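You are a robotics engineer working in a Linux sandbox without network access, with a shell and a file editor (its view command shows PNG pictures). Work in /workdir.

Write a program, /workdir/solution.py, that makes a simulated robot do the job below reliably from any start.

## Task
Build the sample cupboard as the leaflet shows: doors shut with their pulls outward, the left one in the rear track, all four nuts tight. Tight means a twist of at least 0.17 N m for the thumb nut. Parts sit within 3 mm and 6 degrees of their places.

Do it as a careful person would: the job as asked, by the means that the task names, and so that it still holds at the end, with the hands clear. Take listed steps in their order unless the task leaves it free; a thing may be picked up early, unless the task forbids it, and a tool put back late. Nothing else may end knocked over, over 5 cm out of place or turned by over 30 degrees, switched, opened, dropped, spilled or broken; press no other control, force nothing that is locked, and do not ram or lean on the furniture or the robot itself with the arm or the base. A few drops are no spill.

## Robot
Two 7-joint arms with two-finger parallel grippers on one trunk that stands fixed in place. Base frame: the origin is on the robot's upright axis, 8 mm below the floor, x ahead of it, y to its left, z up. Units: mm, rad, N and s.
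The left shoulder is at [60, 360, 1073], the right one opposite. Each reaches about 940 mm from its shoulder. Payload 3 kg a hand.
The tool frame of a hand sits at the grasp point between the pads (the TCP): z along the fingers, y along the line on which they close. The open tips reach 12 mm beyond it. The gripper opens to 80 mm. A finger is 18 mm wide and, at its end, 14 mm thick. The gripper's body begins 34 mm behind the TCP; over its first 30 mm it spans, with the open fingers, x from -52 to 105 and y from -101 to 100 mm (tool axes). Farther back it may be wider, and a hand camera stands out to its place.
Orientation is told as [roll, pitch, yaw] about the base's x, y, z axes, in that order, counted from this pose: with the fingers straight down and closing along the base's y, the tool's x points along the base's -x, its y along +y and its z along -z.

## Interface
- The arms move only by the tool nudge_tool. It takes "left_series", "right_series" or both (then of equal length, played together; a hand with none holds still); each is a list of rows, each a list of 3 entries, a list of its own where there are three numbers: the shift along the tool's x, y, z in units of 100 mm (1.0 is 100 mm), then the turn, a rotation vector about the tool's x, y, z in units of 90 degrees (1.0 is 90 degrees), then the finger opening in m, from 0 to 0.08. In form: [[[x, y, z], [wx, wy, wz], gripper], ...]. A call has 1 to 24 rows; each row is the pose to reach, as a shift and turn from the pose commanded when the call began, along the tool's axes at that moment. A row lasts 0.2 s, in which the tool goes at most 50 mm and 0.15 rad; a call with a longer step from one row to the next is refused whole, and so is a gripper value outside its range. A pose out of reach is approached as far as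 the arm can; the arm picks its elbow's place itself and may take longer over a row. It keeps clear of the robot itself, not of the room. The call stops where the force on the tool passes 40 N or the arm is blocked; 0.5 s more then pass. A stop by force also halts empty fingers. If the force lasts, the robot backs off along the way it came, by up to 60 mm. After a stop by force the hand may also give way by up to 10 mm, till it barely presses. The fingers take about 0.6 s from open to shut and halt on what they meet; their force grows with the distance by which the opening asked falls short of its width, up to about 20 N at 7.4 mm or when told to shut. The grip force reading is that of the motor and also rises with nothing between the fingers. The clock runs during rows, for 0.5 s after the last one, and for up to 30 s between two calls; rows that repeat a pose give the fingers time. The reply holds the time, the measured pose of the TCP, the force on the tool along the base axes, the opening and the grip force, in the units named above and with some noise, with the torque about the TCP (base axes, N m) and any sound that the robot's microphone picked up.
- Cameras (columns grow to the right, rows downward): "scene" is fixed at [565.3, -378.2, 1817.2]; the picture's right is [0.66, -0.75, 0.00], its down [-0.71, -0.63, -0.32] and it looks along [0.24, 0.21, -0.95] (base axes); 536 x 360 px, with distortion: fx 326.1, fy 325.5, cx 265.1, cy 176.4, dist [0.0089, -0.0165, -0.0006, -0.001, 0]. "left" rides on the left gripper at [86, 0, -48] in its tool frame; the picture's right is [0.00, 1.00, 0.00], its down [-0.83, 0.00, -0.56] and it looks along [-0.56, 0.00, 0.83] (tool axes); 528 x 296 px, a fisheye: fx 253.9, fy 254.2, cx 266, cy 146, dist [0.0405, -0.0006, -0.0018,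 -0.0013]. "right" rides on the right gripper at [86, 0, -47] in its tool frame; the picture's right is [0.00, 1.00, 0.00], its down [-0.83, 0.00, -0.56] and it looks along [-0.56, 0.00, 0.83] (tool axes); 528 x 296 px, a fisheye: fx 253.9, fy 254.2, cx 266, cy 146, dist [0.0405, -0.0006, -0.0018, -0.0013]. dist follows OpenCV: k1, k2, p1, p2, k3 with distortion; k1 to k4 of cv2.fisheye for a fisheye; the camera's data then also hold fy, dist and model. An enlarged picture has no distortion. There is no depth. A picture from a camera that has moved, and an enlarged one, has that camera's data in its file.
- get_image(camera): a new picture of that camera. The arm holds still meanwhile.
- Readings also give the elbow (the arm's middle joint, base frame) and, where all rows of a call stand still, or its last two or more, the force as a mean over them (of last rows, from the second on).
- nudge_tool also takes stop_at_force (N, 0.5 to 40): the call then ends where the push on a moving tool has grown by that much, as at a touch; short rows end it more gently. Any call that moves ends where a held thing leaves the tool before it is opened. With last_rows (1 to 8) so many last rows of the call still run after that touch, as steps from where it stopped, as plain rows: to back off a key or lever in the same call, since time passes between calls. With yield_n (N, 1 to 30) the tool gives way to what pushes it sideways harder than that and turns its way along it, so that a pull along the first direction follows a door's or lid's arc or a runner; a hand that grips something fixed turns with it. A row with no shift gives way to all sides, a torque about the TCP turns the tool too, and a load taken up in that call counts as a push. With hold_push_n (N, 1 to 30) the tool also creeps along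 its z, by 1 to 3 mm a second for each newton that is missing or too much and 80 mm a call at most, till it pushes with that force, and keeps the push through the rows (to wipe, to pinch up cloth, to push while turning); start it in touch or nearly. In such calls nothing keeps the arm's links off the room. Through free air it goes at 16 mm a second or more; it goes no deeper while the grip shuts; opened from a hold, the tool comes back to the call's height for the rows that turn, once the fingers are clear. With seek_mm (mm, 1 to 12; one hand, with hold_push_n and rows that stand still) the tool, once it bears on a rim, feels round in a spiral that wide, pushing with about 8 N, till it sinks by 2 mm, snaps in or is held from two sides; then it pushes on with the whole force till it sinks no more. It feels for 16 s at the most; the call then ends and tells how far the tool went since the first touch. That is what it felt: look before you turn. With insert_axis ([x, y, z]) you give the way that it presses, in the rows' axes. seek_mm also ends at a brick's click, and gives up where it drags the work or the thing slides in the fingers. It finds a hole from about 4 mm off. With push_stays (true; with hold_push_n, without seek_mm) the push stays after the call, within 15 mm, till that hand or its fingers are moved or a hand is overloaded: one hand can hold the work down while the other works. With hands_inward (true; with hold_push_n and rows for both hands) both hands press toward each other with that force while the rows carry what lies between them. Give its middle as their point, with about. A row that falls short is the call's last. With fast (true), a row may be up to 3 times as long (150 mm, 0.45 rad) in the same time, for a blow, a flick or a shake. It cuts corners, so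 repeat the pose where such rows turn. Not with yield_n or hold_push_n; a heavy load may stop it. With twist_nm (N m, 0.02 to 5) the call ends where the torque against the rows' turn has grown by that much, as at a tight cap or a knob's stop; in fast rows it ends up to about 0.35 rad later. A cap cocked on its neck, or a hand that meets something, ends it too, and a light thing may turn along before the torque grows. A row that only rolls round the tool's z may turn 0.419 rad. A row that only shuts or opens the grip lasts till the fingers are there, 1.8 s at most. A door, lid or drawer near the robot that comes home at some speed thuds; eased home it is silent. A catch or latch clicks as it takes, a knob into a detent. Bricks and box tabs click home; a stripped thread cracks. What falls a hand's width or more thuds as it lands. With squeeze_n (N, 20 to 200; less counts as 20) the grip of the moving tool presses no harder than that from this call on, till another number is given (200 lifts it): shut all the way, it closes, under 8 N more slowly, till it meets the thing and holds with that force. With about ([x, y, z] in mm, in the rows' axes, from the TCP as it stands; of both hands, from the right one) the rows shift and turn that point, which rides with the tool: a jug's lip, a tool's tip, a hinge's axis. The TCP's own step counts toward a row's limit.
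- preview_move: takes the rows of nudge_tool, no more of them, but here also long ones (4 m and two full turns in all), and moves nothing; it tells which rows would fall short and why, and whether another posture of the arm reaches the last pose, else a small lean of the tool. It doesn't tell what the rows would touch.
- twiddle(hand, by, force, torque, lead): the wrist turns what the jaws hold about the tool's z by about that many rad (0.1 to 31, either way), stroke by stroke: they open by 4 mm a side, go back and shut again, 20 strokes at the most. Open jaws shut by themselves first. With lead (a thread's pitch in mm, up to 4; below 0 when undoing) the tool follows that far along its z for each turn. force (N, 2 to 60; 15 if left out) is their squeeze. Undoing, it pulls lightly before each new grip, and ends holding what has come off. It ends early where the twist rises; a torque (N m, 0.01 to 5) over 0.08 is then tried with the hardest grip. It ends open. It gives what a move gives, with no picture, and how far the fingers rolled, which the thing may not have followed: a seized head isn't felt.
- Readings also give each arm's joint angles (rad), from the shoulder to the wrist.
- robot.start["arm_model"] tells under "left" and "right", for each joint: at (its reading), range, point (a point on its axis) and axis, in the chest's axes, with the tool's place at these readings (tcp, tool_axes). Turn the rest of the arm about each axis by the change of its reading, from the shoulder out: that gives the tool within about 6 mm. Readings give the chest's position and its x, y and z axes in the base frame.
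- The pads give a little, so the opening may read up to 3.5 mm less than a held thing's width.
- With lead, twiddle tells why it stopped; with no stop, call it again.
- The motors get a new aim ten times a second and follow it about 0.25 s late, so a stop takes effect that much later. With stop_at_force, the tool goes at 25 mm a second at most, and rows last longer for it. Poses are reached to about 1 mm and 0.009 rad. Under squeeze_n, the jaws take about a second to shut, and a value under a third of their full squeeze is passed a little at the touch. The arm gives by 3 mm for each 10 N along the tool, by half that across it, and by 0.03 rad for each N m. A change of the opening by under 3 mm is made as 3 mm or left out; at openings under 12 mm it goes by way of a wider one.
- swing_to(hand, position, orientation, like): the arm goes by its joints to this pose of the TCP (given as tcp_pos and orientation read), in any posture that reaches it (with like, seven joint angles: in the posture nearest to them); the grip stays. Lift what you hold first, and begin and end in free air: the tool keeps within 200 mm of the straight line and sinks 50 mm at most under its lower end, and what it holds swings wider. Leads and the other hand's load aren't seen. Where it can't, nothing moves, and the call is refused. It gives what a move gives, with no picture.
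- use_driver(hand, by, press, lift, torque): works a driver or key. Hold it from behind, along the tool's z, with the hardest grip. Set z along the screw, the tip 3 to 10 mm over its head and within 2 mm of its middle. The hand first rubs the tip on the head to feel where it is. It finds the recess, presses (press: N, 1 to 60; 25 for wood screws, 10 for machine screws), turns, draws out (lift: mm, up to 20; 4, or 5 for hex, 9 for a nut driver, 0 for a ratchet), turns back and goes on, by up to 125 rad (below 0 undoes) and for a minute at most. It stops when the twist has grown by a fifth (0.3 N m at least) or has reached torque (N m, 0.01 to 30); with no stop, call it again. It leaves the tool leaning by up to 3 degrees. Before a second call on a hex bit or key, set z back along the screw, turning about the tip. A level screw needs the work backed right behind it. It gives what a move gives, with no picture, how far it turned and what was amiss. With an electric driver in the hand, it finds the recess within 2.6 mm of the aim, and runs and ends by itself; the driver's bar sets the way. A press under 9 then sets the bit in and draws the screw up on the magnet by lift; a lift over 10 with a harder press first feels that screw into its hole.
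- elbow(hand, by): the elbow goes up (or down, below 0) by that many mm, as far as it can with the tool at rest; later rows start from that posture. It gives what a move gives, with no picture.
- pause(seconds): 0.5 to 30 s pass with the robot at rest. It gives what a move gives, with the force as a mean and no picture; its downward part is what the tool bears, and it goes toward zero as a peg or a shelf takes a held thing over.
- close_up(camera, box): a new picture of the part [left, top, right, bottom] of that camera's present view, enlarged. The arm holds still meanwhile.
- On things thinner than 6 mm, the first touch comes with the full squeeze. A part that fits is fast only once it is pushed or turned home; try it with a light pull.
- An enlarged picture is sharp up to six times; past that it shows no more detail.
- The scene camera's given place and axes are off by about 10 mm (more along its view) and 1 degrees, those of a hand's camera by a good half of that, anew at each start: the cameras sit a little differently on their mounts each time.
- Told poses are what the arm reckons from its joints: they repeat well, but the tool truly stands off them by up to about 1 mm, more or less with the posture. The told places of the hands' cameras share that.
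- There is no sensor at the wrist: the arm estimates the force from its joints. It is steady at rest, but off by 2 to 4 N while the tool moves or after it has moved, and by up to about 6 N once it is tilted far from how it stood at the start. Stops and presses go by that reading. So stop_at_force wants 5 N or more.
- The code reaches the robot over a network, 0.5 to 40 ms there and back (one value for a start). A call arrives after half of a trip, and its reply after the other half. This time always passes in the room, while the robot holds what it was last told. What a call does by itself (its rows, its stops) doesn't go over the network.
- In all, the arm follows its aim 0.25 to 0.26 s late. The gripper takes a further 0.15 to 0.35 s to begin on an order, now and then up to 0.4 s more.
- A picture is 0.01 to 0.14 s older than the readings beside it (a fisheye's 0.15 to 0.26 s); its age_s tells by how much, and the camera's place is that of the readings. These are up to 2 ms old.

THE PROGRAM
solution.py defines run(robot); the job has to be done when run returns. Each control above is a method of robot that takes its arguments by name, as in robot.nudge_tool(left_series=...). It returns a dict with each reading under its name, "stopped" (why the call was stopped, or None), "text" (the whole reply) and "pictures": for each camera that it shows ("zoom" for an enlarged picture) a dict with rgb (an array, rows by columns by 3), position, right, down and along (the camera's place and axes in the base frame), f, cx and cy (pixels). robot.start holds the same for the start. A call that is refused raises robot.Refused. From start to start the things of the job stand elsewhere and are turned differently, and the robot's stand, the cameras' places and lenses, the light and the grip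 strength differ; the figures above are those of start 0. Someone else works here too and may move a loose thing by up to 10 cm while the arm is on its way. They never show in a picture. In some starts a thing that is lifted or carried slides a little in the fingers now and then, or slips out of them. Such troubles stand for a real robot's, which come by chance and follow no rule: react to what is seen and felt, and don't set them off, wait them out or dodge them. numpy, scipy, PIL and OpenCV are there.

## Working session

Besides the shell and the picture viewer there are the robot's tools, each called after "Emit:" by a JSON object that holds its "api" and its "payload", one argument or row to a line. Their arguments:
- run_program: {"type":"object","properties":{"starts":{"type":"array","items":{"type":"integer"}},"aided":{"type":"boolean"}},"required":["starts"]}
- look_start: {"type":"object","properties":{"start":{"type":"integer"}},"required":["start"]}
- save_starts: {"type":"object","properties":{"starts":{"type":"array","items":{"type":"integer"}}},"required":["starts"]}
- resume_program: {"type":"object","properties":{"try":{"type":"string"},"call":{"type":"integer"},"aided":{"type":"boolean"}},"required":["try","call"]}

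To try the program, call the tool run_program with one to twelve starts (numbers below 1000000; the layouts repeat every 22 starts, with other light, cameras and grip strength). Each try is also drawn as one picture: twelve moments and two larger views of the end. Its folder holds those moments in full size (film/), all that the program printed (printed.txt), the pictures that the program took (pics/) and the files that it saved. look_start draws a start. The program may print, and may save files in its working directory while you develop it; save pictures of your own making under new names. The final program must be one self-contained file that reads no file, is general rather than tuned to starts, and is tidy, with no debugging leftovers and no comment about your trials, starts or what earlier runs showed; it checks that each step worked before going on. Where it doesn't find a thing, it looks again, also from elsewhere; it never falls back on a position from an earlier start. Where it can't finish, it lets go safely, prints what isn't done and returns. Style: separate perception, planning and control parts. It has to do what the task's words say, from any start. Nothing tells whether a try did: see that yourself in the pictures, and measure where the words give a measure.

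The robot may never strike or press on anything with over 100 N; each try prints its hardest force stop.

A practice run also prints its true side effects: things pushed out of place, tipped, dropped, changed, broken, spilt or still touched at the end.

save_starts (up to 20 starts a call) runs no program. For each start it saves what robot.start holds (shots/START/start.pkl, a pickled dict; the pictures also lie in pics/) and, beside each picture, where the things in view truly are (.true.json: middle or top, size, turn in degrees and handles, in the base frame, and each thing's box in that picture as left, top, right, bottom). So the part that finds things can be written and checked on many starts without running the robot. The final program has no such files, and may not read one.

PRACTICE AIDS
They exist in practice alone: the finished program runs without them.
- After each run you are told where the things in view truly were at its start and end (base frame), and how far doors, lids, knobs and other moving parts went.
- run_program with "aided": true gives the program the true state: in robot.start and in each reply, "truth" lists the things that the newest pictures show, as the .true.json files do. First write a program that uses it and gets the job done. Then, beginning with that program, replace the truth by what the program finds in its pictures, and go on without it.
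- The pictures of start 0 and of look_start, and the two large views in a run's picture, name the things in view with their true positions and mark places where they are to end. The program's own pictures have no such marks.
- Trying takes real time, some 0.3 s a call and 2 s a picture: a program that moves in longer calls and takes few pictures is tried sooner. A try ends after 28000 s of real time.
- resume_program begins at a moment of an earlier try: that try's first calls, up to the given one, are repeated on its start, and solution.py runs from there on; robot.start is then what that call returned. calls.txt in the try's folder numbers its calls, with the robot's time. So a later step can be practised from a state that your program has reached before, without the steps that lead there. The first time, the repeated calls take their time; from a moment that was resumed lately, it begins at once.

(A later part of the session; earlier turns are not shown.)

```bash
cd /workdir && cat src/16_cupboard.py src/20_vision.py src/30_search.py
```

```text
# ======================================================================
# The cupboard and the workplace
# ======================================================================


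class Trouble(Exception):
    """A step didn't work out."""


class Dropped(Trouble):
    """The held part has left the fingers."""


@dataclass(eq=False)
class Seat:
    """A part's place on the base.

    depth is how far the part goes down in its close fit, and posts are the seats
    of the posts whose slots guide it.
    """
    name: str
    shape: Shape
    pose: np.ndarray
    depth: float
    posts: tuple = ()


CORNERS = ("rear left", "rear right", "front left", "front right")
POST_SEATS = [Seat(f"{name} post", POST, at(x + 0.3 * np.sign(x), y + 0.3 * np.sign(y), FLOOR), 14)
              for name, (x, y) in zip(CORNERS, ROD_PLACES)]
BACK_SEAT = Seat("back panel", BACK, at(0, 55, FLOOR), POST_HEIGHT, tuple(POST_SEATS[:2]))
SIDE_SEATS = [Seat("left side panel", SIDE, at(-135, 0, FLOOR, np.pi / 2), POST_HEIGHT, tuple(POST_SEATS[::2])),
              Seat("right side panel", SIDE, at(135, 0, FLOOR, -np.pi / 2), POST_HEIGHT, tuple(POST_SEATS[1::2]))]
DIVIDER_SEAT = Seat("divider", DIVIDER, at(0, -0.8, FLOOR, np.pi / 2), 15)
SHELF_SEAT = Seat("shelf", SHELF, at(0, 0, FLOOR + 68.3), POST_HEIGHT - 68.3)
DOOR_SEATS = [Seat("left door", DOOR, at(-57.8, -49.2, FLOOR), 20),
              Seat("right door", DOOR, at(57.8, -60.8, FLOOR, np.pi), 20)]
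TOP_SEAT = Seat("top", TOP, at(0, 0, FLOOR + POST_HEIGHT), ROD_TIP - FLOOR - POST_HEIGHT)
NUT_SEATS = [Seat(f"{name} nut", NUT, at(x, y, FLOOR + POST_HEIGHT + 10), TOP_SEAT.depth - 10)
             for name, (x, y) in zip(CORNERS, ROD_PLACES)]
WALL_SEATS = [*POST_SEATS, BACK_SEAT, *SIDE_SEATS]
STEPS = [POST_SEATS, [BACK_SEAT], SIDE_SEATS, [DIVIDER_SEAT], [SHELF_SEAT],
         DOOR_SEATS[:1], DOOR_SEATS[1:], [TOP_SEAT], NUT_SEATS]

TABLE = Shape("table", [block((0, 900), (-2500, 0), (-40, 0))])
WALL = Shape("wall", [block((-900, 900), (0, 100), (-700, 1200))])


class Scene:
    """What is known of the things on the table."""

    def __init__(self, base):
        self.base = base
        self.table = base.pose[2, 3]
        self.corner = None      # the table's front left corner
        self.fixtures = []      # things that are no part of the cupboard
        self.loose = []         # parts that are still to go in
        self.fitted = {}        # the part in each seat

    @property
    def cupboard(self):
        return [self.base, *self.fitted.values()]

    @property
    def things(self):
        return [*self.cupboard, *self.loose, *self.fixtures]

    @property
    def obstacles(self):
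        room = [] if self.corner is None else [Body(TABLE, self.corner), Body(WALL, self.corner)]
        return self.things + room

    def spare(self, shape):
        return [part for part in self.loose if part.shape is shape]

    def move_cupboard(self, frame):
        """Takes note that the base, with all that is on it, stands at frame."""
        shift = frame @ inverse(self.base.pose)
        for body in self.cupboard:
            body.pose = shift @ body.pose

    def place_of(self, seat):
        """The pose in which a part goes down into its seat."""
        place = self.base.pose @ seat.pose
        if not seat.posts:
            return place
        mouths = []
        for post in (self.fitted[post_seat] for post_seat in seat.posts):
            slots = [(10.4 * x, 10.4 * y, POST_HEIGHT) for x, y in ((1, 0), (0, 1), (-1, 0), (0, -1))]
            mouths.append(min(apply(inverse(place) @ post.pose, slots), key=lambda mouth: abs(mouth[0])))
        middle, run = np.mean(mouths, axis=0), mouths[1] - mouths[0]
        return place @ at(*middle[:2], yaw=np.arctan(run[1] / run[0]))


# ======================================================================
# Perception: fitting the shapes' edges to pictures
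# ======================================================================

DIRECTIONS = 8      # edges are sorted into so many directions
NARROWING = ((6, (2.5, 2.5, 1.8, 1.3, 1.0)), (4, (1.2, 0.9, 0.7, 0.6, 0.6)))    # pixels: reach, widths


def camera_pose(picture):
    axes = np.array([picture["right"], picture["down"], picture["along"]]).T
    return pose(picture["position"], Rotation.from_matrix(axes).as_rotvec())


def unhidden(points, seen, eye, bodies):
    """Narrows seen down to the points that none of the bodies hides from eye."""
    for body in bodies:
        into, left = inverse(body.pose), np.flatnonzero(seen)
        seen[left] = ~body.shape.hides(apply(into, points[left]), apply(into, eye), 0.8)
    return seen


@dataclass(eq=False)
class Offset:
    """How a camera truly stands against the pose that is told for it."""
    pose: np.ndarray


class View:
    """A pinhole picture, with the pose of its camera and the arms that may show in it."""

    def __init__(self, picture, offset, arms=()):
        self.offset = offset
        self.arms = list(arms)
        self.told = camera_pose(picture)
        self.focal = picture["f"]
        self.centre = np.array([picture["cx"], picture["cy"]]) - 0.3
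        self.image = cv2.GaussianBlur(np.asarray(picture["rgb"], np.float32), (0, 0), 0.6)
        self.size = np.array(self.image.shape[1::-1])
        self.noise = max(0.35, float(np.median(np.linalg.norm(
            self.image[::3, 2:] - self.image[::3, :-2], axis=2))) / 2)

    @property
    def pose(self):
        return self.told @ self.offset.pose

    def project(self, points):
        """Pixels and depths of points in the base frame."""
        local = apply(inverse(self.pose), points)
        depth = local[..., 2]
        return local[..., :2] / np.maximum(depth, 1.0)[..., None] * self.focal + self.centre, depth

    def holds(self, pixels, depth):
        return (depth > 10) & ((pixels > 3) & (pixels < self.size - 4)).all(-1)

    def sees(self, points, bodies=()):
        """Which points are in the picture with no arm and none of the bodies before them."""
        return unhidden(points, self.holds(*self.project(points)), self.pose[:3, 3], [*self.arms, *bodies])

    def sample(self, pixels):
        """The colours at an array of pixels."""
        grid = np.asarray(pixels, np.float32).reshape(len(pixels), -1, 2)
        if not grid.size:
            return np.zeros(np.shape(pixels)[:-1] + (3,))
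        colours = cv2.remap(self.image, grid, None, cv2.INTER_CUBIC, borderMode=cv2.BORDER_REPLICATE)
        return colours.reshape(np.shape(pixels)[:-1] + (3,))

    def colours(self, points, bodies=()):
        """The colours of those points that are in sight."""
        return self.sample(self.project(points[self.sees(points, bodies)])[0])

    def on_plane(self, pixels, height):
        """Where the pixels' rays meet a level plane."""
        camera = self.pose
        rays = np.c_[(pixels - self.centre) / self.focal, np.ones(len(pixels))] @ camera[:3, :3].T
        return camera[:2, 3] + rays[:, :2] * (camera[2, 3] - height) / np.maximum(-rays[:, 2:], 0.01)

    @cached_property
    def edges(self):
        """The picture's edge pixels and the angles of their normals."""
        dx, dy = cv2.Sobel(self.image, cv2.CV_32F, 1, 0), cv2.Sobel(self.image, cv2.CV_32F, 0, 1)
        xx, yy, xy = (dx * dx).sum(2), (dy * dy).sum(2), (dx * dy).sum(2)
        angle = 0.5 * np.arctan2(cv2.blur(2 * xy, (3, 3)), cv2.blur(xx - yy, (3, 3)))
        size, limit = np.sqrt(xx + yy), 8 * (1.5 + 2.5 * self.noise)
        rows, columns = np.nonzero(cv2.Canny(np.int16(size * np.cos(angle)), np.int16(size * np.sin(angle)),
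                                             limit, 1.8 * limit, L2gradient=True))
        return np.c_[columns, rows], angle[rows, columns]

    @cached_property
    def edge_distances(self):
        return distance_maps(*self.edges, self.size)


def distance_maps(cells, angles, size):
    """For each direction, every cell's distance to the next edge whose normal points that way."""
    maps = np.ones((DIRECTIONS, size[1], size[0]), np.uint8)
    for k, layer in enumerate(maps):
        columns, rows = cells[np.abs(wrap(angles - k * np.pi / DIRECTIONS, np.pi)) < 0.36].T
        layer[rows, columns] = 0
    return np.array([cv2.distanceTransform(layer, cv2.DIST_L2, 3).clip(0, 60) for layer in maps], np.float16)


def direction_of(normals):
    return np.round(np.arctan2(normals[:, 1], normals[:, 0]) * DIRECTIONS / np.pi).astype(int) % DIRECTIONS


class Outline:
    """The edge points of a body that a view should show."""

    def __init__(self, body, view, others=(), spacing=4.0):
        self.view = view
        eye = apply(inverse(body.pose), view.pose[:3, 3])
        local, tangents, numbers = body.shape.edges_from(eye)
        points = apply(body.pose, local)
        pixels, depth = view.project(points)
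        run = view.project(apply(body.pose, local + tangents))[0] - pixels
        stride = np.linalg.norm(run, axis=1)
        keep = np.diff(np.floor(np.cumsum(stride.clip(0, spacing)) / spacing), prepend=-1) > 0
        keep &= view.holds(pixels, depth) & (stride * depth > 0.15 * view.focal)
        keep = np.flatnonzero(keep)
        keep = keep[~body.shape.hides(local[keep], eye, -0.1)]
        keep = keep[view.sees(points[keep], others)]
        keep = keep[~self._crowded(pixels[keep], unit(run[keep]), numbers[keep], spacing)]
        self.points, self.pixels, self.numbers = points[keep], pixels[keep], numbers[keep]
        self.tangents = unit(run[keep])
        self.normals = self.tangents[:, ::-1] * (1, -1)
        self.scale = view.focal / depth[keep]
        self.count = np.bincount(self.numbers)[self.numbers]

    def __len__(self):
        return len(self.points)

    @staticmethod
    def _crowded(pixels, tangents, numbers, spacing):
        """Points whose edge runs too close beside another one to be told from it."""
        crowded = np.zeros(len(pixels), bool)
        if len(pixels):
            a, b = cKDTree(pixels).query_pairs(spacing, output_type="ndarray").T
            gap = np.abs(((pixels[a] - pixels[b]) * tangents[a, ::-1] * (1, -1)).sum(1))
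            clash = (numbers[a] != numbers[b]) & (np.abs((tangents[a] * tangents[b]).sum(1)) > 0.95)
            clash &= (gap > 0.7) & (gap < 2.0)
            crowded[np.where(numbers[a] > numbers[b], a, b)[clash]] = True
        return crowded

    def motion(self, frame):
        """Pixel shift of each point for a small step of the body along and about frame's axes."""
        camera = self.view.pose
        slope = (self.pixels - self.view.centre) / self.view.focal
        per_mm = (camera[:3, :2].T - slope[:, :, None] * camera[:3, 2]) * self.scale[:, None, None]
        per_mm = per_mm @ frame[:3, :3]
        return np.concatenate([per_mm, np.cross(apply(inverse(frame), self.points)[:, None], per_mm)], axis=2)

    def find_edges(self, reach):
        """Looks across each point for the nearest contrasts: sets offsets and strengths."""
        across = np.arange(-reach - 1, reach + 1.1, 0.5)
        line = self.pixels[:, None] + across[:, None] * self.normals[:, None]
        profile = sum(self.view.sample(line + k * self.tangents[:, None]) for k in (-1.3, 0, 1.3)) / 3
        slope = np.linalg.norm(profile[:, 2:] - profile[:, :-2], axis=2)
        before, here, after = slope[:, :-2], slope[:, 1:-1], slope[:, 2:]
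        peaks = np.where((here > before) & (here >= after), here, 0)
        place = across[2:-2] + 0.25 * (after - before) / np.maximum(2 * here - before - after, 1e-6)
        best = np.argsort(-peaks, axis=1)[:, :4]
        peaks = np.take_along_axis(peaks, best, 1)
        self.offsets = np.where(peaks > 0, np.take_along_axis(place, best, 1), 0)
        self.strengths = peaks ** 2 / (peaks ** 2 + (1.2 + 2.5 * self.view.noise) ** 2)
        self.strengths *= np.sqrt(np.minimum(1, 3 * peaks / (peaks[:, :1] + 1e-6)))
        self.variance = 0.3 ** 2 + self.count * (0.15 ** 2 + (0.1 * self.scale) ** 2) / 2

    def matches(self, shift, width):
        """With the points moved by shift pixels: the offsets to aim at and how sure each is."""
        width = np.hypot(width, 0.12 * self.scale)[:, None]
        fits = self.strengths * np.exp(-0.5 * ((self.offsets - shift[:, None]) / width) ** 2)
        sharp = fits ** 3
        return (sharp * self.offsets).sum(1) / (sharp.sum(1) + 1e-30), fits.max(1)


@dataclass
class Fit:
    """A measured pose, and the share of the expected edges that was found there."""
    pose: np.ndarray
    score: float = 0.0


def solve_matches(outlines, slopes, sigma, done, widths):
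    """The step of the unknowns that lays the outlines on their edges.

    slopes tell how the unknowns move each point across its edge; sigma is their
    spread before the measurement, and done the step that was taken already.
    """
    step = np.zeros(len(sigma))
    for width in widths:
        matrix, pull = np.diag(sigma ** -2.0), -done / sigma ** 2
        for outline, slope in zip(outlines, slopes):
            aim, sure = outline.matches(slope @ step, width)
            weighted = slope.T * (sure / (sure + 0.15) / outline.variance)
            matrix, pull = matrix + weighted @ slope, pull + weighted @ aim
        step = np.linalg.solve(matrix, pull)
    return step


def measured_outlines(body, views, others, reach):
    outlines = [Outline(body, view, others) for view in views]
    outlines = [outline for outline in outlines if len(outline)]
    for outline in outlines:
        outline.find_edges(reach)
    return outlines


def across(outline, frame):
    return np.einsum("nk,nkj->nj", outline.normals, outline.motion(frame))


def share_found(outlines, shifts):
    """The share of the outlines that lies on edges; a few short ones don't count in full."""
    found = sum((o.matches(shift, 0.9)[1] * o.count ** -0.5).sum() for o, shift in zip(outlines, shifts))
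    return float(found / max(10.0, sum((o.count ** -0.5).sum() for o in outlines)))


def refine(body, views, sigma, pivot, others, done):
    """Lays a body that the step done brings within a few pixels of its place exactly on the edges."""
    fixed = inverse(pivot) @ body.pose
    for reach, widths in NARROWING:
        frame = stepped(pivot, done)
        outlines = measured_outlines(Body(body.shape, frame @ fixed), views, others, reach)
        slopes = [across(outline, frame) for outline in outlines]
        step = solve_matches(outlines, slopes, sigma, done, widths)
        done = step_between(pivot, stepped(frame, step))
    return Fit(stepped(pivot, done) @ fixed, share_found(outlines, [slope @ step for slope in slopes]))


def likely_steps(body, views, sigma, pivot, others, count):
    """Steps within about 2.5 sigma that bring the body's outline near edges of its direction."""
    random = np.random.default_rng(0)
    outlines = [outline for outline in (Outline(body, view, others, 6.0) for view in views) if len(outline)]
    if not outlines:
        return []
    tables = []
    for outline in outlines:
        chance = outline.count ** -0.5
        chosen = random.choice(len(outline), min(len(outline), 240 // len(outlines)), False, chance / chance.sum())
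        tables.append((outline.view, outline.pixels[chosen], outline.motion(pivot)[chosen],
                       direction_of(outline.normals[chosen])))
    motion = np.concatenate([table[2] for table in tables]).reshape(-1, 6)
    metric = 2 * motion.T @ motion / len(motion)

    def rate(steps, width):
        total = 0
        for view, pixels, slope, directions in tables:
            moved = pixels[:, :, None] + slope @ steps.T + 0.5
            x, y = (moved[:, k].clip(0, view.size[k] - 1).astype(int) for k in (0, 1))
            total += (1 / (1 + (np.float32(view.edge_distances[directions[:, None], y, x]) / width) ** 2)).sum(0)
        return 2 * total / len(motion) - 0.004 * ((steps / sigma) ** 2).sum(1)

    def distinct(steps, rates, apart, number):
        kept = []
        while len(kept) < number and rates.max() > -np.inf:
            kept.append(steps[rates.argmax()])
            change = steps - kept[-1]
            rates = np.where(((change @ metric) * change).sum(1) < apart ** 2, -np.inf, rates)
        return np.array(kept)

    width = max(2.0, np.sqrt(np.diag(metric) @ sigma ** 2) / 5)
    steps = np.vstack([np.zeros(6), random.normal(size=(3000, 6)) * sigma * random.uniform(0.2, 1.4, (3000, 1))])
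    for number in (24, 16, 10, 6):
        steps = distinct(steps, rate(steps, width), 1.5 * width, number)
        root = np.linalg.cholesky(np.linalg.inv(np.diag(sigma ** -2.0) * 4 + metric * 2 / width ** 2))
        steps = np.vstack([steps, np.repeat(steps, 70, 0) + random.normal(size=(70 * len(steps), 6)) @ root.T])
        width = max(1.3, width / 1.8)
    return distinct(steps, rate(steps, width), 4.0, count)


def locate(body, views, sigma, others=(), pivot=None):
    """Measures the pose of a body that is known to about sigma, along and about pivot's axes."""
    pivot = body.pose if pivot is None else pivot
    sigma, others = np.array(sigma, float), without(others, body)
    fits = [refine(body, views, sigma, pivot, others, step)
            for step in likely_steps(body, views, sigma, pivot, others, 3)]
    return max(fits, key=lambda fit: fit.score, default=Fit(body.pose))


def adjust(sightings, freedom, others=()):
    """Moves bodies and camera offsets together till all outlines lie on their edges.

    sightings are (body, views); freedom gives the sigma of each body or offset that may move.
    """
    sigma = np.concatenate(list(freedom.values()), dtype=float)
    done = np.zeros(len(sigma))
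    for reach, widths in NARROWING:
        outlines, slopes = [], []
        for body, views in sightings:
            for outline in measured_outlines(body, views, without(others, body), reach):
                effects = {body: across(outline, body.pose), outline.view.offset: -across(outline, outline.view.pose)}
                outlines.append(outline)
                slopes.append(np.hstack([effects.get(thing, 0 * effects[body]) for thing in freedom]))
        step = solve_matches(outlines, slopes, sigma, done, widths)
        done = done + step
        for thing, part in zip(freedom, step.reshape(-1, 6)):
            thing.pose = stepped(thing.pose, part)
    return share_found(outlines, [slope @ step for slope in slopes])


def reconcile(sightings, freedom, others=()):
    """As adjust, for cameras that may be many pixels off: each view is first searched alone."""
    sigma = np.concatenate(list(freedom.values()), dtype=float)
    equations = []
    for body, views in sightings:
        for view in views:
            fit = locate(body, [view], (7, 7, 7, 0.012, 0.012, 0.02), others)
            outline = Outline(body, view, without(others, body))
            if fit.score > 0.4 and len(outline):
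                effects = {body: outline.motion(body.pose), view.offset: -outline.motion(view.pose)}
                slope = np.dstack([effects.get(thing, 0 * effects[body]) for thing in freedom])
                aim = view.project(apply(fit.pose @ inverse(body.pose), outline.points))[0] - outline.pixels
                equations.append((slope.reshape(-1, len(sigma)), aim.ravel()))
    step = np.zeros(len(sigma))
    for _ in range(8):
        matrix, pull = np.diag(sigma ** -2.0), np.zeros(len(sigma))
        for slope, aim in equations:
            weight = 6 / (len(aim) + ((slope @ step - aim) ** 2).sum())
            matrix, pull = matrix + weight * slope.T @ slope, pull + weight * slope.T @ aim
        step = np.linalg.solve(matrix, pull)
    for thing, part in zip(freedom, step.reshape(-1, 6)):
        thing.pose = stepped(thing.pose, part)
    return adjust(sightings, freedom, others)


# ======================================================================
# Perception: finding things on the table
# ======================================================================

CELL = 3.0
CHART_CORNER = np.array([240.0, -900.0])
CHART_SIZE = np.array([330, 600])
ON_TABLE = (4, 4, 1.5, 0.002, 0.002, 0.03)      # sigma of a thing that a chart has shown
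SEEN = 0.5                                      # the least score of a thing that is there


class Chart:
    """The edges of several views, laid on level planes above the table."""

    def __init__(self, views, table):
        self.views, self.table = views, table
        self.layer = cache(self._layer)

    def edges(self, height):
        """The edge points and their normals, were they all at this height."""
        points, normals = [], []
        for view in self.views:
            pixels, angles = view.edges
            here = view.on_plane(pixels, self.table + height)
            ahead = view.on_plane(pixels + np.c_[-np.sin(angles), np.cos(angles)], self.table + height)
            inside = ((here > CHART_CORNER) & (here < CHART_CORNER + CELL * (CHART_SIZE - 1))).all(1)
            points.append(here[inside])
            normals.append(unit((ahead - here)[inside, ::-1] * (1, -1)))
        return np.concatenate(points), np.concatenate(normals)

    def _layer(self, height):
        """For each direction and cell, how much nearer an edge is than usual thereabouts."""
        points, normals = self.edges(height)
        cells = np.round((points - CHART_CORNER) / CELL).astype(int)
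        distances = np.float32(distance_maps(cells, np.arctan2(normals[:, 1], normals[:, 0]), CHART_SIZE))
        return np.int16([near - 0.7 * cv2.blur(near, (15, 15)) for near in 100 / (1 + (distances / 1.3) ** 2)])

    def search(self, group, count, period=2 * np.pi):
        """The likeliest places of a group of bodies, by the level edges that show from above."""
        points, normals = level_edges(group)
        pad = int(np.linalg.norm(points[:, :2], axis=1).max() / CELL) + 2
        layers = {z: np.pad(self.layer(z), ((0, 0), (pad, pad), (pad, pad))) for z in set(points[:, 2])}
        width, length = CHART_SIZE
        best, yaws = np.zeros((length, width), np.int16), np.zeros((length, width))
        for yaw in np.linspace(0, period, int(period * pad / 2.5) + 1, endpoint=False):
            shifts = np.round(apply(at(yaw=yaw), points)[:, :2] / CELL).astype(int) + pad
            total = np.zeros_like(best)
            for (x, y), k, z in zip(shifts, direction_of(apply(at(yaw=yaw), normals)), points[:, 2]):
                total += layers[z][k, y:y + length, x:x + width]
            yaws[total > best] = yaw
            best = np.maximum(best, total)
        places = []
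        for _ in range(count):
            y, x = np.unravel_index(best.argmax(), best.shape)
            places.append(at(*(CHART_CORNER + CELL * np.array([x, y])), self.table, yaws[y, x]))
            cv2.circle(best, (int(x), int(y)), 5, 0, -1)
        return places

    def lines(self, angle, inside):
        """Offsets along a direction, and how long a stretch of edge crosses it at each."""
        points, normals = inside
        ahead, aside = np.array([np.cos(angle), np.sin(angle)]), np.array([-np.sin(angle), np.cos(angle)])
        points = points[np.abs(normals @ aside) < 0.15]
        offsets = np.arange(-1300.0, 1300.0, CELL)
        filled = np.histogram2d(points @ ahead, points @ aside, (offsets, offsets[::3]))[0] > 0
        return offsets[1:-1], 3 * CELL * (filled[1:] | filled[:-1]).sum(1)

    def table_corner(self, corners):
        """The table's front left corner, x pointing to its back; corners are those of things on it."""
        points, normals = self.edges(0)

        def fronts(angle):
            offsets, lengths = self.lines(angle, (points, normals))
            room = apply(at(yaw=-angle), corners)[:, 0].min() - offsets
            return offsets, lengths * ((room > 0) & (room < 150))

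        angle = max(np.arange(-0.5, 0.5, 0.004), key=lambda angle: fronts(angle)[1].max())
        offsets, lengths = fronts(angle)
        nearest, leftmost = apply(at(yaw=-angle), corners)[:, 0].min(), apply(at(yaw=-angle), corners)[:, 1].max()
        front = max(offsets[lengths > max(400, 0.7 * lengths.max())], default=nearest)
        behind = points @ (np.cos(angle), np.sin(angle)) > front
        offsets, lengths = self.lines(angle + np.pi / 2, (points[behind], normals[behind]))
        lengths = lengths * ((offsets > leftmost + 50) & (offsets < leftmost + 300))
        left = min(offsets[lengths > max(180, 0.7 * lengths.max())], default=leftmost + 100)
        return at(yaw=angle) @ at(front, left, self.table)


def level_edges(group):
    """About a hundred points on the group's level edges that show from above, with their normals."""
    points = np.concatenate([apply(body.pose, body.shape.edges[0]) for body in group])
    tangents = np.concatenate([body.shape.edges[1] @ body.pose[:3, :3].T for body in group])
    keep = (np.abs(tangents[:, 2]) < 0.05) & (points[:, 2] > 0.5)
    for body in group:
        into = inverse(body.pose)
        keep &= ~body.shape.hides(apply(into, points + UP), apply(into, 1e6 * UP), 0.1)
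    points, tangents = points[keep], tangents[keep]
    points[:, 2] = 2 * np.round(points[:, 2] / 2)
    chosen = np.random.default_rng(0).permutation(len(points))[:140]
    return points[chosen], np.cross(tangents[chosen], UP)


def best_views(body, views, count=2):
    """The views that show most of a body."""
    probes = apply(body.pose, (body.shape.corners + body.shape.middle) / 2)
    worth = {view: view.sees(probes).mean() ** 2 * view.focal / np.linalg.norm(view.pose[:3, 3] - body.middle)
             for view in views}
    return [view for view in sorted(views, key=worth.get, reverse=True)[:count] if worth[view] > 0]


def confirm(shape, frames, views, sigma=ON_TABLE, others=()):
    """Measures a shape near each of some poses; the best fit comes first."""
    bodies = [Body(shape, frame) for frame in frames]
    fits = [locate(body, best_views(body, views), sigma, others) for body in bodies]
    return sorted(fits, key=lambda fit: -fit.score)


def facing_evidence(body, views, others=()):
    """Above zero where the body's front is as supposed, below zero where it is turned round."""
    evidence = 0.0
    for sign, frame in ((1, body.pose), (-1, body.pose @ HALF_TURN)):
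        for view in views:
            outline = Outline(Body(TELLTALES[body.shape], frame), view, without(others, body))
            if len(outline):
                outline.find_edges(4)
                into = inverse(frame)
                open_ = ~body.shape.hides(apply(into, outline.points), apply(into, view.pose[:3, 3]), -0.1)
                found = outline.matches(np.zeros(len(outline)), 0.9)[1]
                evidence += sign * ((found - 0.35) * outline.count ** -0.5)[open_].sum()
    return evidence


def find_base(views, table):
    """The base, in views of a camera that isn't calibrated yet, over a table of about that height."""
    places = [place for level in (table - 20, table, table + 20)
              for place in Chart(views, level).search([Body(BASE, at())], 2)]
    fit = confirm(BASE, places + [place @ HALF_TURN for place in places], views, (6, 6, 8, 0.012, 0.012, 0.03))[0]
    return Body(BASE, upright(fit.pose)) if fit.score > SEEN else None


def find_group(chart, group, others=()):
    """The bodies of a group that comes together, or None where one of them isn't seen."""
    best, found = SEEN - 0.1, None
    for place in chart.search(group, 3):
        bodies = [Body(body.shape, place @ body.pose) for body in group]
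        scores = []
        for body in reversed(bodies):
            fit = confirm(body.shape, [body.pose], chart.views, others=without([*bodies, *others], body))[0]
            body.pose = fit.pose
            scores.append(fit.score)
        if (np.mean(scores) + min(scores)) / 2 > best:
            best, found = (np.mean(scores) + min(scores)) / 2, bodies
    return found


def find_nuts(chart, count, others):
    """Up to so many nuts on the table, apart from the other bodies."""
    nuts = []
    for fit in confirm(NUT, chart.search([Body(NUT, at())], 30, 0), chart.views, (3, 3, 1, 1e-3, 1e-3, 1e-3), others):
        nut = Body(NUT, fit.pose)
        if len(nuts) < count and fit.score > SEEN - 0.1 and clearance([nut], [*nuts, *others]) > -2:
            nuts.append(nut)
    return nuts
```

```bash
cd /workdir && cat src/40_plan.py src/50_control.py dev/log.py dev/vis.py dev/t1.py dev/maps.py solution.py mont.py
```

```text
# ======================================================================
# Planning: reach and free ways
# ======================================================================

FULL_STRETCH = 711.0    # shoulder to wrist, a little short of the straight arm
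TRAVEL_GAP = 10.0       # kept to the things on the way
ARM_GAP = 25.0          # kept between the arms


def along(point, axis):
    """A pose at a point whose z is the axis."""
    side = unit(np.cross(axis, (0.3, 0.5, 0.8)))
    frame = pose(point)
    frame[:3, :3] = np.array([side, np.cross(axis, side), axis]).T
    return frame


def hand_bodies(tool, gap):
    return [Body(shape, tool) for shape in (fingers(round(gap)), PALM, CAMERA)]


class Posture:
    """How an arm stands, elbow up, to hold its tool at a pose."""

    def __init__(self, arm, tool):
        self.arm, self.tool = arm, tool
        upper, lower = np.hypot(UPPER_ARM_LENGTH, ELBOW_OFFSET), np.hypot(FOREARM_LENGTH, ELBOW_OFFSET)
        axis = tool[:3, 2]
        flange = tool[:3, 3] - WRIST_TO_TCP * axis
        self.forearm = unit(flange - arm.shoulder)
        for _ in range(3):
            self.outward = unit(self.forearm - (self.forearm @ axis) * axis)
            self.wrist = flange - WRIST_OFFSET * self.outward
            self.stretch = np.linalg.norm(self.wrist - arm.shoulder)
            ahead = (self.wrist - arm.shoulder) / self.stretch
            above = unit(UP - ahead[2] * ahead)
            to_elbow = min(upper, (upper ** 2 - lower ** 2 + self.stretch ** 2) / (2 * self.stretch))
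            rise = np.sqrt(max(0.0, upper ** 2 - to_elbow ** 2))
            dip = np.arctan2(rise, self.stretch - to_elbow) + np.arctan(ELBOW_OFFSET / FOREARM_LENGTH)
            self.forearm = np.cos(dip) * ahead - np.sin(dip) * above
        climb = np.arctan2(rise, to_elbow) + np.arctan(ELBOW_OFFSET / UPPER_ARM_LENGTH)
        self.upper_arm = np.cos(climb) * ahead + np.sin(climb) * above
        self.bend = np.arctan2(self.forearm @ self.outward, self.forearm @ axis)
        self.roll = wrap(np.arctan2(self.outward @ tool[:3, 1], -self.outward @ tool[:3, 0]) - np.mean(arm.roll_range))
        self.spare_roll = np.ptp(arm.roll_range) / 2 - abs(self.roll)

    @property
    def strain(self):
        """Zero for an easy posture; infinite where the arm can't take it."""
        if not 290 < self.stretch < FULL_STRETCH or self.bend < 0.25 or self.spare_roll < 0.2:
            return np.inf
        return (max(0.0, self.stretch - 670) / 40) ** 2 + max(0.0, 0.6 - self.spare_roll) + max(0.0, 0.6 - self.bend)

    def bodies(self, gap):
        """The hand first, the upper arm last."""
        return hand_bodies(self.tool, gap) + [
            Body(WRIST, along(self.wrist, np.cross(self.outward, self.tool[:3, 2]))),
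            Body(FOREARM, along(self.wrist, self.forearm)), Body(UPPER_ARM, along(self.arm.shoulder, self.upper_arm))]


class Space:
    """Where an arm can go with its fingers so far open and a load, given in the tool's frame."""

    def __init__(self, arm, obstacles, gap, load=None, other_arm=()):
        self.arm, self.gap, self.load = arm, gap, load
        self.obstacles = Solids(obstacles)
        self.other_arm = Solids(other_arm) if other_arm else None

    def strain(self, tool, margin=TRAVEL_GAP):
        """The posture's strain; infinite where it comes nearer to a thing than margin."""
        posture = Posture(self.arm, tool)
        if posture.strain == np.inf:
            return np.inf
        bodies = ([Body(self.load.shape, tool @ self.load.pose)] if self.load else []) + posture.bodies(self.gap)
        if Solids(bodies[:-1]).clearance(self.obstacles, margin) < margin:
            return np.inf
        if self.other_arm and Solids(bodies).clearance(self.other_arm, ARM_GAP) < ARM_GAP:
            return np.inf
        return posture.strain

    def clear_above(self, tool, least=0.0):
        """The lowest pose, straight above tool by least or more, from which the arm can travel."""
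        for height in least + np.arange(0.0, 200.0, 12.0):
            if self.strain(raised(tool, height), TRAVEL_GAP + 1) < np.inf:
                return raised(tool, height)
        return None

    def _way(self, stops):
        """Close poses through the stops, turning the way that the wrist allows; None if blocked."""
        frames = []
        for start, end in zip(stops, stops[1:]):
            leg = between(start, end, 22, 0.07)
            rolls = [Posture(self.arm, frame).roll for frame in [start, *leg[::6], end]]
            extra = 2 * np.pi * np.round((np.unwrap(rolls)[-1] - rolls[-1]) / (2 * np.pi))
            if extra:
                shares = np.linspace(0, 1, 81)[1:]
                leg = [spun(stepped(start, step_between(start, end) * share), extra * share) for share in shares]
            frames += leg if max(distance(start, end)) > 1e-6 else []
        order = [frame for first in (3, 1, 2, 0) for frame in frames[first::4]]
        return frames if all(self.strain(frame) < np.inf for frame in order) else None

    def route(self, start, end):
        """A free way up, across and down, as a list of close poses; None if there is none."""
        def over(frame, height, pull):
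            inward = unit((self.arm.shoulder - frame[:3, 3])[:2]) * pull
            near = Posture(self.arm, frame).stretch < 600
            return at(*(0 * inward if near else inward), height - frame[2, 3]) @ frame

        for rise, pull in sorted(itertools.product((0, 45, 90, 140, 200), (0, 30, 70)), key=sum):
            up, down = (over(frame, max(start[2, 3], end[2, 3]) + rise, pull) for frame in (start, end))
            for turning_place in ([], [placed(up, down[:3, 3])], [placed(down, up[:3, 3])]):
                frames = self._way([start, up, *turning_place, down, end])
                if frames is not None:
                    return frames
        return None


# ======================================================================
# Planning: grasps
# ======================================================================

TILTS = (0.0, 0.15, -0.15, 0.3, -0.3, 0.45, -0.45, 0.6, -0.6)
LEANS = (0.0, 0.1, -0.1, 0.2, -0.2, 0.3, -0.3, 0.4, -0.4)
HOVER = 12.0            # how far over the rods a part waits to be measured
LOOKOUT = 55.0          # how far over a grasp the hand takes its last look


@dataclass
class Handling:
    """How a kind of part is taken.

    spots are where the pads' middle may go, best first, and yaws how the hand may be
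    turned there. tilts are about the line on which the fingers close and stay in the
    grasp. leans are across it: they only add reach, and the part takes them on as it
    comes free after lift mm.
    """
    thickness: float
    opening: float
    spots: list
    lift: float
    yaws: tuple = (0.0, np.pi)
    tilts: tuple = TILTS
    leans: tuple = (0.0,)

    def grasps(self):
        """(cost, spot, grasp): the tool's pose on the part is at(*spot) @ grasp."""
        for (rank, spot), yaw, tilt in itertools.product(enumerate(self.spots), self.yaws, self.tilts):
            grasp = at(yaw=yaw) @ pose(turn=(0, tilt, 0)) @ FINGERS_DOWN @ at(z=-PAD_MIDDLE)
            yield 0.1 * rank + 0.5 * abs(tilt) + 3 * tilt ** 2, spot, grasp


def panel_handling(shape, offsets):
    return Handling(8, 34, [(x, 0, shape.height - 8) for x in offsets], 34, leans=LEANS)


def even_turns(count):
    return tuple(2 * np.pi * k / count for k in range(count))


HANDLING = {
    BASE: Handling(14, 36, [(0, 0, FLOOR + 10)], 0, (np.pi / 2, -np.pi / 2), (0.0,)),
    POST: Handling(26, 46, [(0, 0, POST_HEIGHT - 7.5)], 60, even_turns(4)),
    BACK: panel_handling(BACK, (0, 30, -30)),
    SIDE: panel_handling(SIDE, (0, 15, -15)),
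    DIVIDER: panel_handling(DIVIDER, (10, -10, 20, -20, 28, -28)),
    DOOR: panel_handling(DOOR, (0, 20, -20)),
    SHELF: Handling(5, 24, [(x, 36.5 * s, 22) for x in (0, 25, -25) for s in SIGNS], 40,
                    leans=LEANS + (0.5, -0.5)),
    TOP: Handling(14, 44, [(0, 0, 39.3)], 30),
    NUT: Handling(24, 42, [(0, 0, 10)], 30, even_turns(16), (0.0,)),
}


@dataclass
class Transfer:
    """How an arm takes a part to a goal; grasp and pick are tool poses in the part's frame."""
    cost: float
    arm: object
    part: Body
    pick: np.ndarray
    grasp: np.ndarray
    goal: np.ndarray


def plan_transfer(arms, part, place, hover, obstacles, later=()):
    """The easiest way to bring a part down on a place from hover mm above it, or None.

    The hand also has to fit there beside the bodies that come later.
    """
    handling, others = HANDLING[part.shape], without(obstacles, part)
    goals = [place @ at(yaw=yaw) for yaw in even_turns(part.shape.symmetry or 8)]
    options = []
    for (cost, spot, turn), arm in itertools.product(handling.grasps(), arms):
        def strain(tool, height):
            return max(Posture(arm, tool).strain, Posture(arm, raised(tool, height)).strain)

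        grasp = at(*spot) @ turn
        ends = [(strain(goal @ grasp, hover), goal) for goal in goals]
        if min(end[0] for end in ends) == np.inf:
            continue
        for lean in handling.leans:
            pick = at(*spot) @ pose(turn=(lean, 0, 0)) @ turn
            start = cost + 3 * abs(lean) + strain(part.pose @ pick, LOOKOUT)
            roll = Posture(arm, part.pose @ pick).roll
            options += [Transfer(start + end + 0.03 * abs(roll - Posture(arm, goal @ grasp).roll) + 0.02 * abs(roll),
                                 arm, part, pick, grasp, goal) for end, goal in ends if start + end < np.inf]
    for option in sorted(options, key=lambda option: option.cost):
        if is_workable(option, hover, others, later):
            return option
    return None


def is_workable(transfer, hover, others, later):
    arm, part, handling = transfer.arm, transfer.part, HANDLING[transfer.part.shape]
    pick, put = part.pose @ transfer.pick, transfer.goal @ transfer.grasp
    if min(clearance(hand_bodies(part.pose @ tool, 0)[1:], [part]) for tool in (transfer.pick, transfer.grasp)) < 4:
        return False
    taking = Space(arm, others, handling.opening)
    leaving = Space(arm, [*others, *later], handling.opening)
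    if any(space.strain(raised(tool, height), margin) == np.inf for height in (0, 15, 35, 55)
           for space, tool, margin in ((taking, pick, 2.0), (leaving, put, 1.0))):
        return False
    if part.shape is BASE:
        return True
    carrying = Space(arm, others, handling.thickness, Body(part.shape, inverse(transfer.grasp)))
    lifted = carrying.clear_above(pick, handling.lift)
    return lifted is not None and carrying.route(lifted, raised(put, hover)) is not None


# ======================================================================
# Control
# ======================================================================

ROW_LENGTH, ROW_ANGLE, ROWS_A_CALL = 45.0, 0.142, 20
WIDE_OPEN = 80.0


class Camera:
    """A hand's fisheye camera."""

    def __init__(self, picture, tool):
        self.mount = inverse(tool) @ camera_pose(picture)
        self.offset = Offset(np.eye(4))
        self.focal = picture["f"]
        self.centre = np.array([picture["cx"], picture["cy"]])
        self.distortion = np.r_[np.array(picture["dist"])[3::-1], 1.0]
        self.size = np.array(np.shape(picture["rgb"])[1::-1])

    def pose(self, tool):
        return tool @ self.mount @ self.offset.pose

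    def pixels(self, tool, points):
        local = apply(inverse(self.pose(tool)), points)
        angle = np.minimum(1.4, np.arctan2(np.linalg.norm(local[:, :2], axis=1), local[:, 2]))
        radius = self.focal * angle * np.polyval(self.distortion, angle ** 2)
        return self.centre + radius[:, None] * unit(local[:, :2])

    def would_see(self, tool, points, bodies):
        """Which points would be in the picture, with none of the bodies before them."""
        pixels = self.pixels(tool, points)
        seen = ((pixels > 4) & (pixels < self.size - 4)).all(1)
        return unhidden(points, seen, self.pose(tool)[:3, 3], [*hand_bodies(tool, WIDE_OPEN)[:2], *bodies])


class Link:
    """The robot's two arms; every reply updates the readings of both."""

    def __init__(self, robot):
        self.robot = robot
        self.arms = [Arm(self, side, robot.start) for side in SIDES]

    def other(self, arm):
        return without(self.arms, arm)[0]

    def call(self, control, **arguments):
        try:
            reply = getattr(self.robot, control)(**arguments)
        except self.robot.Refused as refusal:
            raise Trouble(f"the robot refused {control}: {refusal}") from refusal
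        for arm in self.arms:
            arm.read(reply)
        return reply


class Arm:
    """One arm: its readings, the pose last commanded, its camera and what it holds."""

    def __init__(self, link, side, start):
        self.link, self.side = link, side
        self.sign = 1 if side == "left" else -1
        self.part = self.hold = None
        self.read(start)
        self.aim, self.opening = self.tool, min(self.gap, WIDE_OPEN)
        self.at_rest = True
        model = start["arm_model"][side]
        self.shoulder = start["chest position"] + np.array(model["point"][0]) @ np.array(start["chest axes"])
        self.roll_range = model["range"][-1]
        self.camera = Camera(start["pictures"][side], self.tool)

    def read(self, reply):
        if f"{self.side}_tcp_pos" in reply:
            turn = Rotation.from_euler("xyz", reply[f"{self.side}_orientation"]).as_rotvec()
            self.stands_at(pose(reply[f"{self.side}_tcp_pos"], turn) @ FINGERS_DOWN)
            self.force = np.array(reply[f"{self.side}_contact_force"])
            self.moment = np.array(reply[f"{self.side}_moment"])
            self.gap = max(0.0, reply[f"{self.side}_finger_gap"])

    def stands_at(self, tool):
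        self.tool = tool
        if self.part:
            self.part.pose = tool @ self.hold

    @property
    def load(self):
        """What the hand holds, in the tool's frame."""
        return Body(self.part.shape, self.hold) if self.part else None

    def bodies(self, tool=None):
        """The arm and its load, as they stand or as they would with the tool elsewhere."""
        tool = self.tool if tool is None else tool
        return Posture(self, tool).bodies(self.gap) + ([Body(self.part.shape, tool @ self.hold)] if self.part else [])

    def follow(self, frames, **limits):
        """Leads the tool through the poses, one a row; tells whether it got to the end."""
        for first in range(0, len(frames), ROWS_A_CALL):
            batch = frames[first:first + ROWS_A_CALL]
            steps = [step_between(self.aim, frame) for frame in batch]
            rows = [[(step[:3] / 100).tolist(), (step[3:] / (np.pi / 2)).tolist(), self.opening / 1000] for step in steps]
            reply = self.link.call("nudge_tool", **{f"{self.side}_series": rows}, **limits)
            arrived = not reply["stopped"] and not any("out of reach" in key for key in reply)
            self.aim, self.at_rest = batch[-1] if arrived else self.tool, False
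            if self.part and self.gap < HANDLING[self.part.shape].thickness / 2:
                name, self.part = self.part.shape.name, None
                raise Dropped(f"the {name} slipped out of the fingers")
            if not arrived:
                return False
        return True

    def move(self, goal, row=ROW_LENGTH, **limits):
        return self.follow(between(self.aim, goal, row, ROW_ANGLE), **limits)

    def travel(self, frames):
        """Follows a route of close poses, as fast as rows allow but gently at both ends."""
        rows = [self.aim]
        for k, (frame, following) in enumerate(zip(frames, frames[1:])):
            length, angle = distance(rows[-1], following)
            if length > ROW_LENGTH or angle > ROW_ANGLE or k in (0, len(frames) - 2):
                rows.append(frame)
        return self.follow(rows[1:] + frames[-1:])

    def set_fingers(self, opening):
        """Opens or shuts the fingers and waits till they have stopped."""
        self.opening = opening
        self.follow([self.aim] * 3)
        for _ in range(4):
            before = self.gap
            if abs(self.gap - opening) < 3:
                return
            self.follow([self.aim])
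            if abs(self.gap - before) < 0.5:
                return

    def rest(self):
        if not self.at_rest:
            self.link.call("pause", seconds=0.7)
            for arm in self.link.arms:
                arm.at_rest = True

    def _close_up(self, box):
        for arm in self.link.arms:
            arm.rest()
        picture = self.link.call("close_up", camera=self.side, box=np.ravel(box).tolist())["pictures"]["zoom"]
        self.stands_at(camera_pose(picture) @ inverse(self.camera.mount))
        return picture

    def exact_tool(self):
        """The tool's pose as told with a picture, which is steadier than the readings."""
        self._close_up([self.camera.centre - 20, self.camera.centre + 20])
        return self.tool

    def look(self, *targets, offset=None):
        """An enlarged view of each set of points that lies before the camera."""
        views = []
        for points in targets:
            pixels = self.camera.pixels(self.tool, points)
            box = np.clip([pixels.min(0) - 4, pixels.max(0) + 4], 0, self.camera.size)
            if (box[1] - box[0]).min() >= 8:
                picture = self._close_up(box)
                arms = hand_bodies(self.tool, self.gap)[:2] + self.link.other(self).bodies()[:6]
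                views.append(View(picture, offset or self.camera.offset, arms))
        return views


"""dev only: record every call, and load a record again"""
import pickle, glob, cv2, time, copy
class Logged:
    def __init__(s, robot):
        s._r=robot; s.Refused=robot.Refused; s.start=robot.start; s._f=open('log.pkl','wb'); s.n=0; s.nz=0
        s._put('start',{},robot.start)
    def _put(s,name,kw,r):
        if isinstance(r,dict):
            r=dict(r); r['pictures']={c:{k:v for k,v in p.items() if k!='rgb'} for c,p in r.get('pictures',{}).items()}
        pickle.dump((name,kw,r),s._f); s._f.flush()
    def __getattr__(s,name):
        f=getattr(s._r,name)
        def g(**kw):
            s.n+=1
            try: r=f(**kw)
            except s.Refused as e:
                s._put(name,kw,str(e)); raise
            if name=='close_up': s.nz+=1
            if 'truth' in r and r['truth']: s.truth=r['truth']
            s._put(name,kw,r); return r
        return g
def load(d,images=True):
    out=[]
    with open(d+'/log.pkl','rb') as f:
        while True:
            try: out.append(pickle.load(f))
            except Exception: break
    files={c:sorted(glob.glob(d+'/pics/*_%s.png'%c),key=lambda n:int(n.split('/')[-1].split('_')[0])) for c in ['zoom','left','right','scene']}
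    for name,kw,r in out:
        if isinstance(r,dict):
            for c,p in r['pictures'].items():
                if files[c]:
                    p['file']=files[c].pop(0)
                    if images: p['rgb']=cv2.imread(p['file'])[:,:,::-1].copy()
    return out
import sys,time; sys.path.insert(0,'/workdir/dev'); sys.path.insert(0,'/workdir')
import glob
for f in sorted(glob.glob('/workdir/src/*.py')): exec(compile(open(f).read(),f,'exec'))
from log import load
from mont import mont
np.set_printoptions(precision=3,suppress=True,linewidth=200)
def draw(view,bodies,others=(),k=1):
    im=cv2.resize(np.clip(view.image,0,255).astype(np.uint8)[:,:,::-1],None,fx=k,fy=k,interpolation=cv2.INTER_CUBIC).copy()
    for b in bodies:
        o=Outline(b,view,[c for c in [*bodies,*others] if c is not b])
        if not len(o): continue
        o.find_edges(4); s=o.matches(np.zeros(len(o)),0.9)[1]
        for p,q in zip(o.pixels,s):
            x,y=np.round((p+.5)*k-.5).astype(int); im[y:y+1+(k>1),x:x+1+(k>1)]=(0,255,0) if q>0.4 else (0,0,255)
    return im
def ps(T): return '(%.1f %.1f %.1f | %.3f %.3f yaw %.2f)'%(*T[:3,3],*(T[:2,2]),np.degrees(yaw_of(T)))
exec(open('/workdir/dev/s7.py').read())
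NAMES={'cupboard base':BASE,'corner post':POST,'back panel':BACK,'side panel':SIDE,'sliding door':DOOR,'divider panel':DIVIDER,'lipped shelf':SHELF,'cupboard top':TOP,'thumb nut':NUT}
def check(bodies,truth):
    return [int(min([np.linalg.norm(b.middle-t['centre']) for b in bodies if b.shape is NAMES[t['name']]],default=999)+.5) for t in truth if t['name'] in NAMES]
if __name__=='__main__':
  for S in map(int,sys.argv[1:]):
    V,truth,z=survey7(S); t=time.time(); out=[]
    for s in SIDES:
        keep=V[s][0].offset.pose; V[s][0].offset.pose=np.eye(4); b=find_base(V[s][:3],745); V[s][0].offset.pose=keep
        out.append(b and (check([b],truth)[0],round(np.degrees(yaw_of(b.pose))-truth[0]['yaw'])))
    t1=time.time()-t
    views=V['left'][:3]+V['right'][:3]; chart=Chart(views,z); B=[]
    for g in ([Body(BASE,at())],RACKED,STANDING,[Body(SHELF,at())],[Body(TOP,at(z=14))]): B+=find_group(chart,g,B) or []
    B+=find_nuts(chart,4,B)
    wide=Chart(V['left']+V['right'],z); c=wide.table_corner(np.concatenate([b.corners for b in B]))
    L=find_group(Chart([V['left'][3],V['right'][3]],z),[LEANING_LEAFLET],B)
    sc=[int(10*confirm(b.shape,[b.pose],views,others=without(B,b))[0].score) for b in B]
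    print(S,out,check(B,truth),''.join(map(str,sc)),np.round([facing_evidence(b,views,B) for b in B if b.shape in TELLTALES]),np.round([*c[:2,3],np.degrees(yaw_of(c))]),L and L[0].pose[:2,3].round(),'%.0f %.0f s'%(t1,time.time()-t))
exec(open('/workdir/dev/vis.py').read())
import json,pickle
s=pickle.load(open('shots/0/start.pkl','rb'))
print(s.keys())
m=s['arm_model']
for side in ['right']:
    print({k:v for k,v in m[side].items()})
ims=[]
for L in range(22):
    th={}
    for c in ['scene','left','right']:
        for t in json.load(open(f'shots/{L}/pics/000_{c}.true.json'))['things']:
            th[(t['name'],tuple(t.get('centre',t.get('top',[0]))))]=t
    im=np.full((230,400,3),255,np.uint8); k=0.27
    P=lambda p:(int(200-p[1]*k),int(230-(p[0]-300)*k))
    for sy in (360,-360): cv2.circle(im,P((60,sy)),int(795*k),(200,200,255),1)
    for t in th.values():
        if 'centre' not in t: continue
        T=at(*t['centre'],yaw=np.radians(t.get('yaw',0))); sx,sy,_=np.array(t['size'])/2
        pts=apply(T,[(sx,sy,0),(-sx,sy,0),(-sx,-sy,0),(sx,-sy,0)])
        cv2.polylines(im,[np.array([P(p) for p in pts])],True,(0,0,0),1)
    cv2.putText(im,str(L),(3,15),0,.5,(0,0,255)); im[0]=0; im[:,0]=0
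    ims.append(im)
    print(L,sorted(set(n for n,_ in th)-{'cupboard base','corner post','back panel','side panel','sliding door','divider panel','lipped shelf','cupboard top','thumb nut'}),[t['tilt'] for t in th.values() if t['name']=='thumb nut'])
ims+=[ims[0]*0]*2
cv2.imwrite('/tmp/a.png',np.vstack([np.hstack(ims[i:i+4]) for i in range(0,24,4)]))
exec(open('/workdir/dev/ctl0.py').read())
import json,os,pickle
def run(robot):
    start=int(os.getcwd().split('start')[-1]); robot=Logged(robot)
    b=[t for t in robot.start['truth'] if t['name']=='cupboard base'][0]
    base=Body(BASE,at(*b['centre'][:2],b['foot_top_z'][0],np.radians(b['yaw'])))
    arms={s:Arm0(robot,s) for s in SIDES}; k=np.array([1,1,1,1e3,1e3,1e3]); rec={}
    for s,g in (('left',1),('right',-1)):
        a=arms[s]; a.move(raised(a.aim,1150-a.aim[2,3])); a.move(pose((400,260*g,1200))@FINGERS_DOWN)
    def err(a,tag):
        z=robot.close_up(camera=a.side,box=[250,130,280,160])['pictures']['zoom']
        rec.setdefault(tag,[]).append(np.r_[step_between(a.aim,camera_pose(z)@inverse(a.mount))*k,a.force])
    for s,g in (('left',1),('right',-1)):
        a=arms[s]; home=a.aim; c=base.pose[:3,3]; a.opening=40
        az=np.arctan2(c[1]-360*g,c[0]-60)
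        for da,d,h,dy,lean,roll in [(0,200,330,0,0,0),(.3,130,270,.5,0,0),(-.5,150,280,-.4,0,0),(-.7,110,330,0,0,.45),(0,230,260,0,-.5,0),(0,60,340,0,.45,0),(.2,130,330,0,0,-.45),(-1.5,120,300,0,0,0),(-2,100,300,0,0,0),(1,80,300,0,0,0)]:
            T=at(*c,yaw=az+da*g)@at(-d,0,h,dy*g)@pose(turn=(roll*g,lean,0))@FINGERS_DOWN
            a.move(T); a.read(robot.pause(seconds=1)); a.zoom(base.corners)
        for o in (10,40,80):
            a.opening=o; a.follow([a.aim]*6); a.zoom(apply(a.tool,[(12,-o/2-26,-8),(12,o/2+26,-8),(12,o/2+26,22),(-9,-o/2-26,12),(12,0,25)]))
        a.move(raised(a.aim,100)); a.move(home)
    a=arms['right']; rng=np.random.default_rng(start)
    for n in range(7):
        T=at(600+rng.uniform(-60,60),rng.uniform(-250,0),1100,rng.uniform(-1,1))@FINGERS_DOWN
        a.move(T); err(a,'a move')
        for j in range(4): a.read(robot.pause(seconds=.5*(1+j//2))); err(a,'b pause%d'%j)
        for j in range(3): a.move(raised(a.aim,-1.5),.5); err(a,'c down%d'%j)
        a.follow([a.aim]*5); err(a,'d still')
        a.move(raised(a.aim,-40),4); err(a,'e down40')
        a.follow([stepped(a.aim,rng.normal(size=6)*[.4,.4,.4,.002,.002,.002])]*8); err(a,'f small+wait')
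        a.read(robot.pause(seconds=5)); err(a,'g pause5')
    pickle.dump(rec,open('rec.pkl','wb'))
    for t,v in rec.items(): print(t,np.std(v,0).round(2))
import sys,cv2,numpy as np
def mont(files,out,cols=3,scale=1.0):
    ims=[cv2.imread(f) if isinstance(f,str) else f for f in files]
    ims=[cv2.resize(i,None,fx=scale,fy=scale,interpolation=cv2.INTER_CUBIC if scale>1 else cv2.INTER_AREA) for i in ims]
    h=max(i.shape[0] for i in ims); w=max(i.shape[1] for i in ims)
    rows=(len(ims)+cols-1)//cols
    M=np.zeros((rows*h,cols*w,3),np.uint8)
    for k,i in enumerate(ims):
        M[k//cols*h:k//cols*h+i.shape[0],k%cols*w:k%cols*w+i.shape[1]]=i
    cv2.imwrite(out,M)
if __name__=='__main__':
    mont(sys.argv[4:],sys.argv[1],int(sys.argv[2]),float(sys.argv[3]))
```

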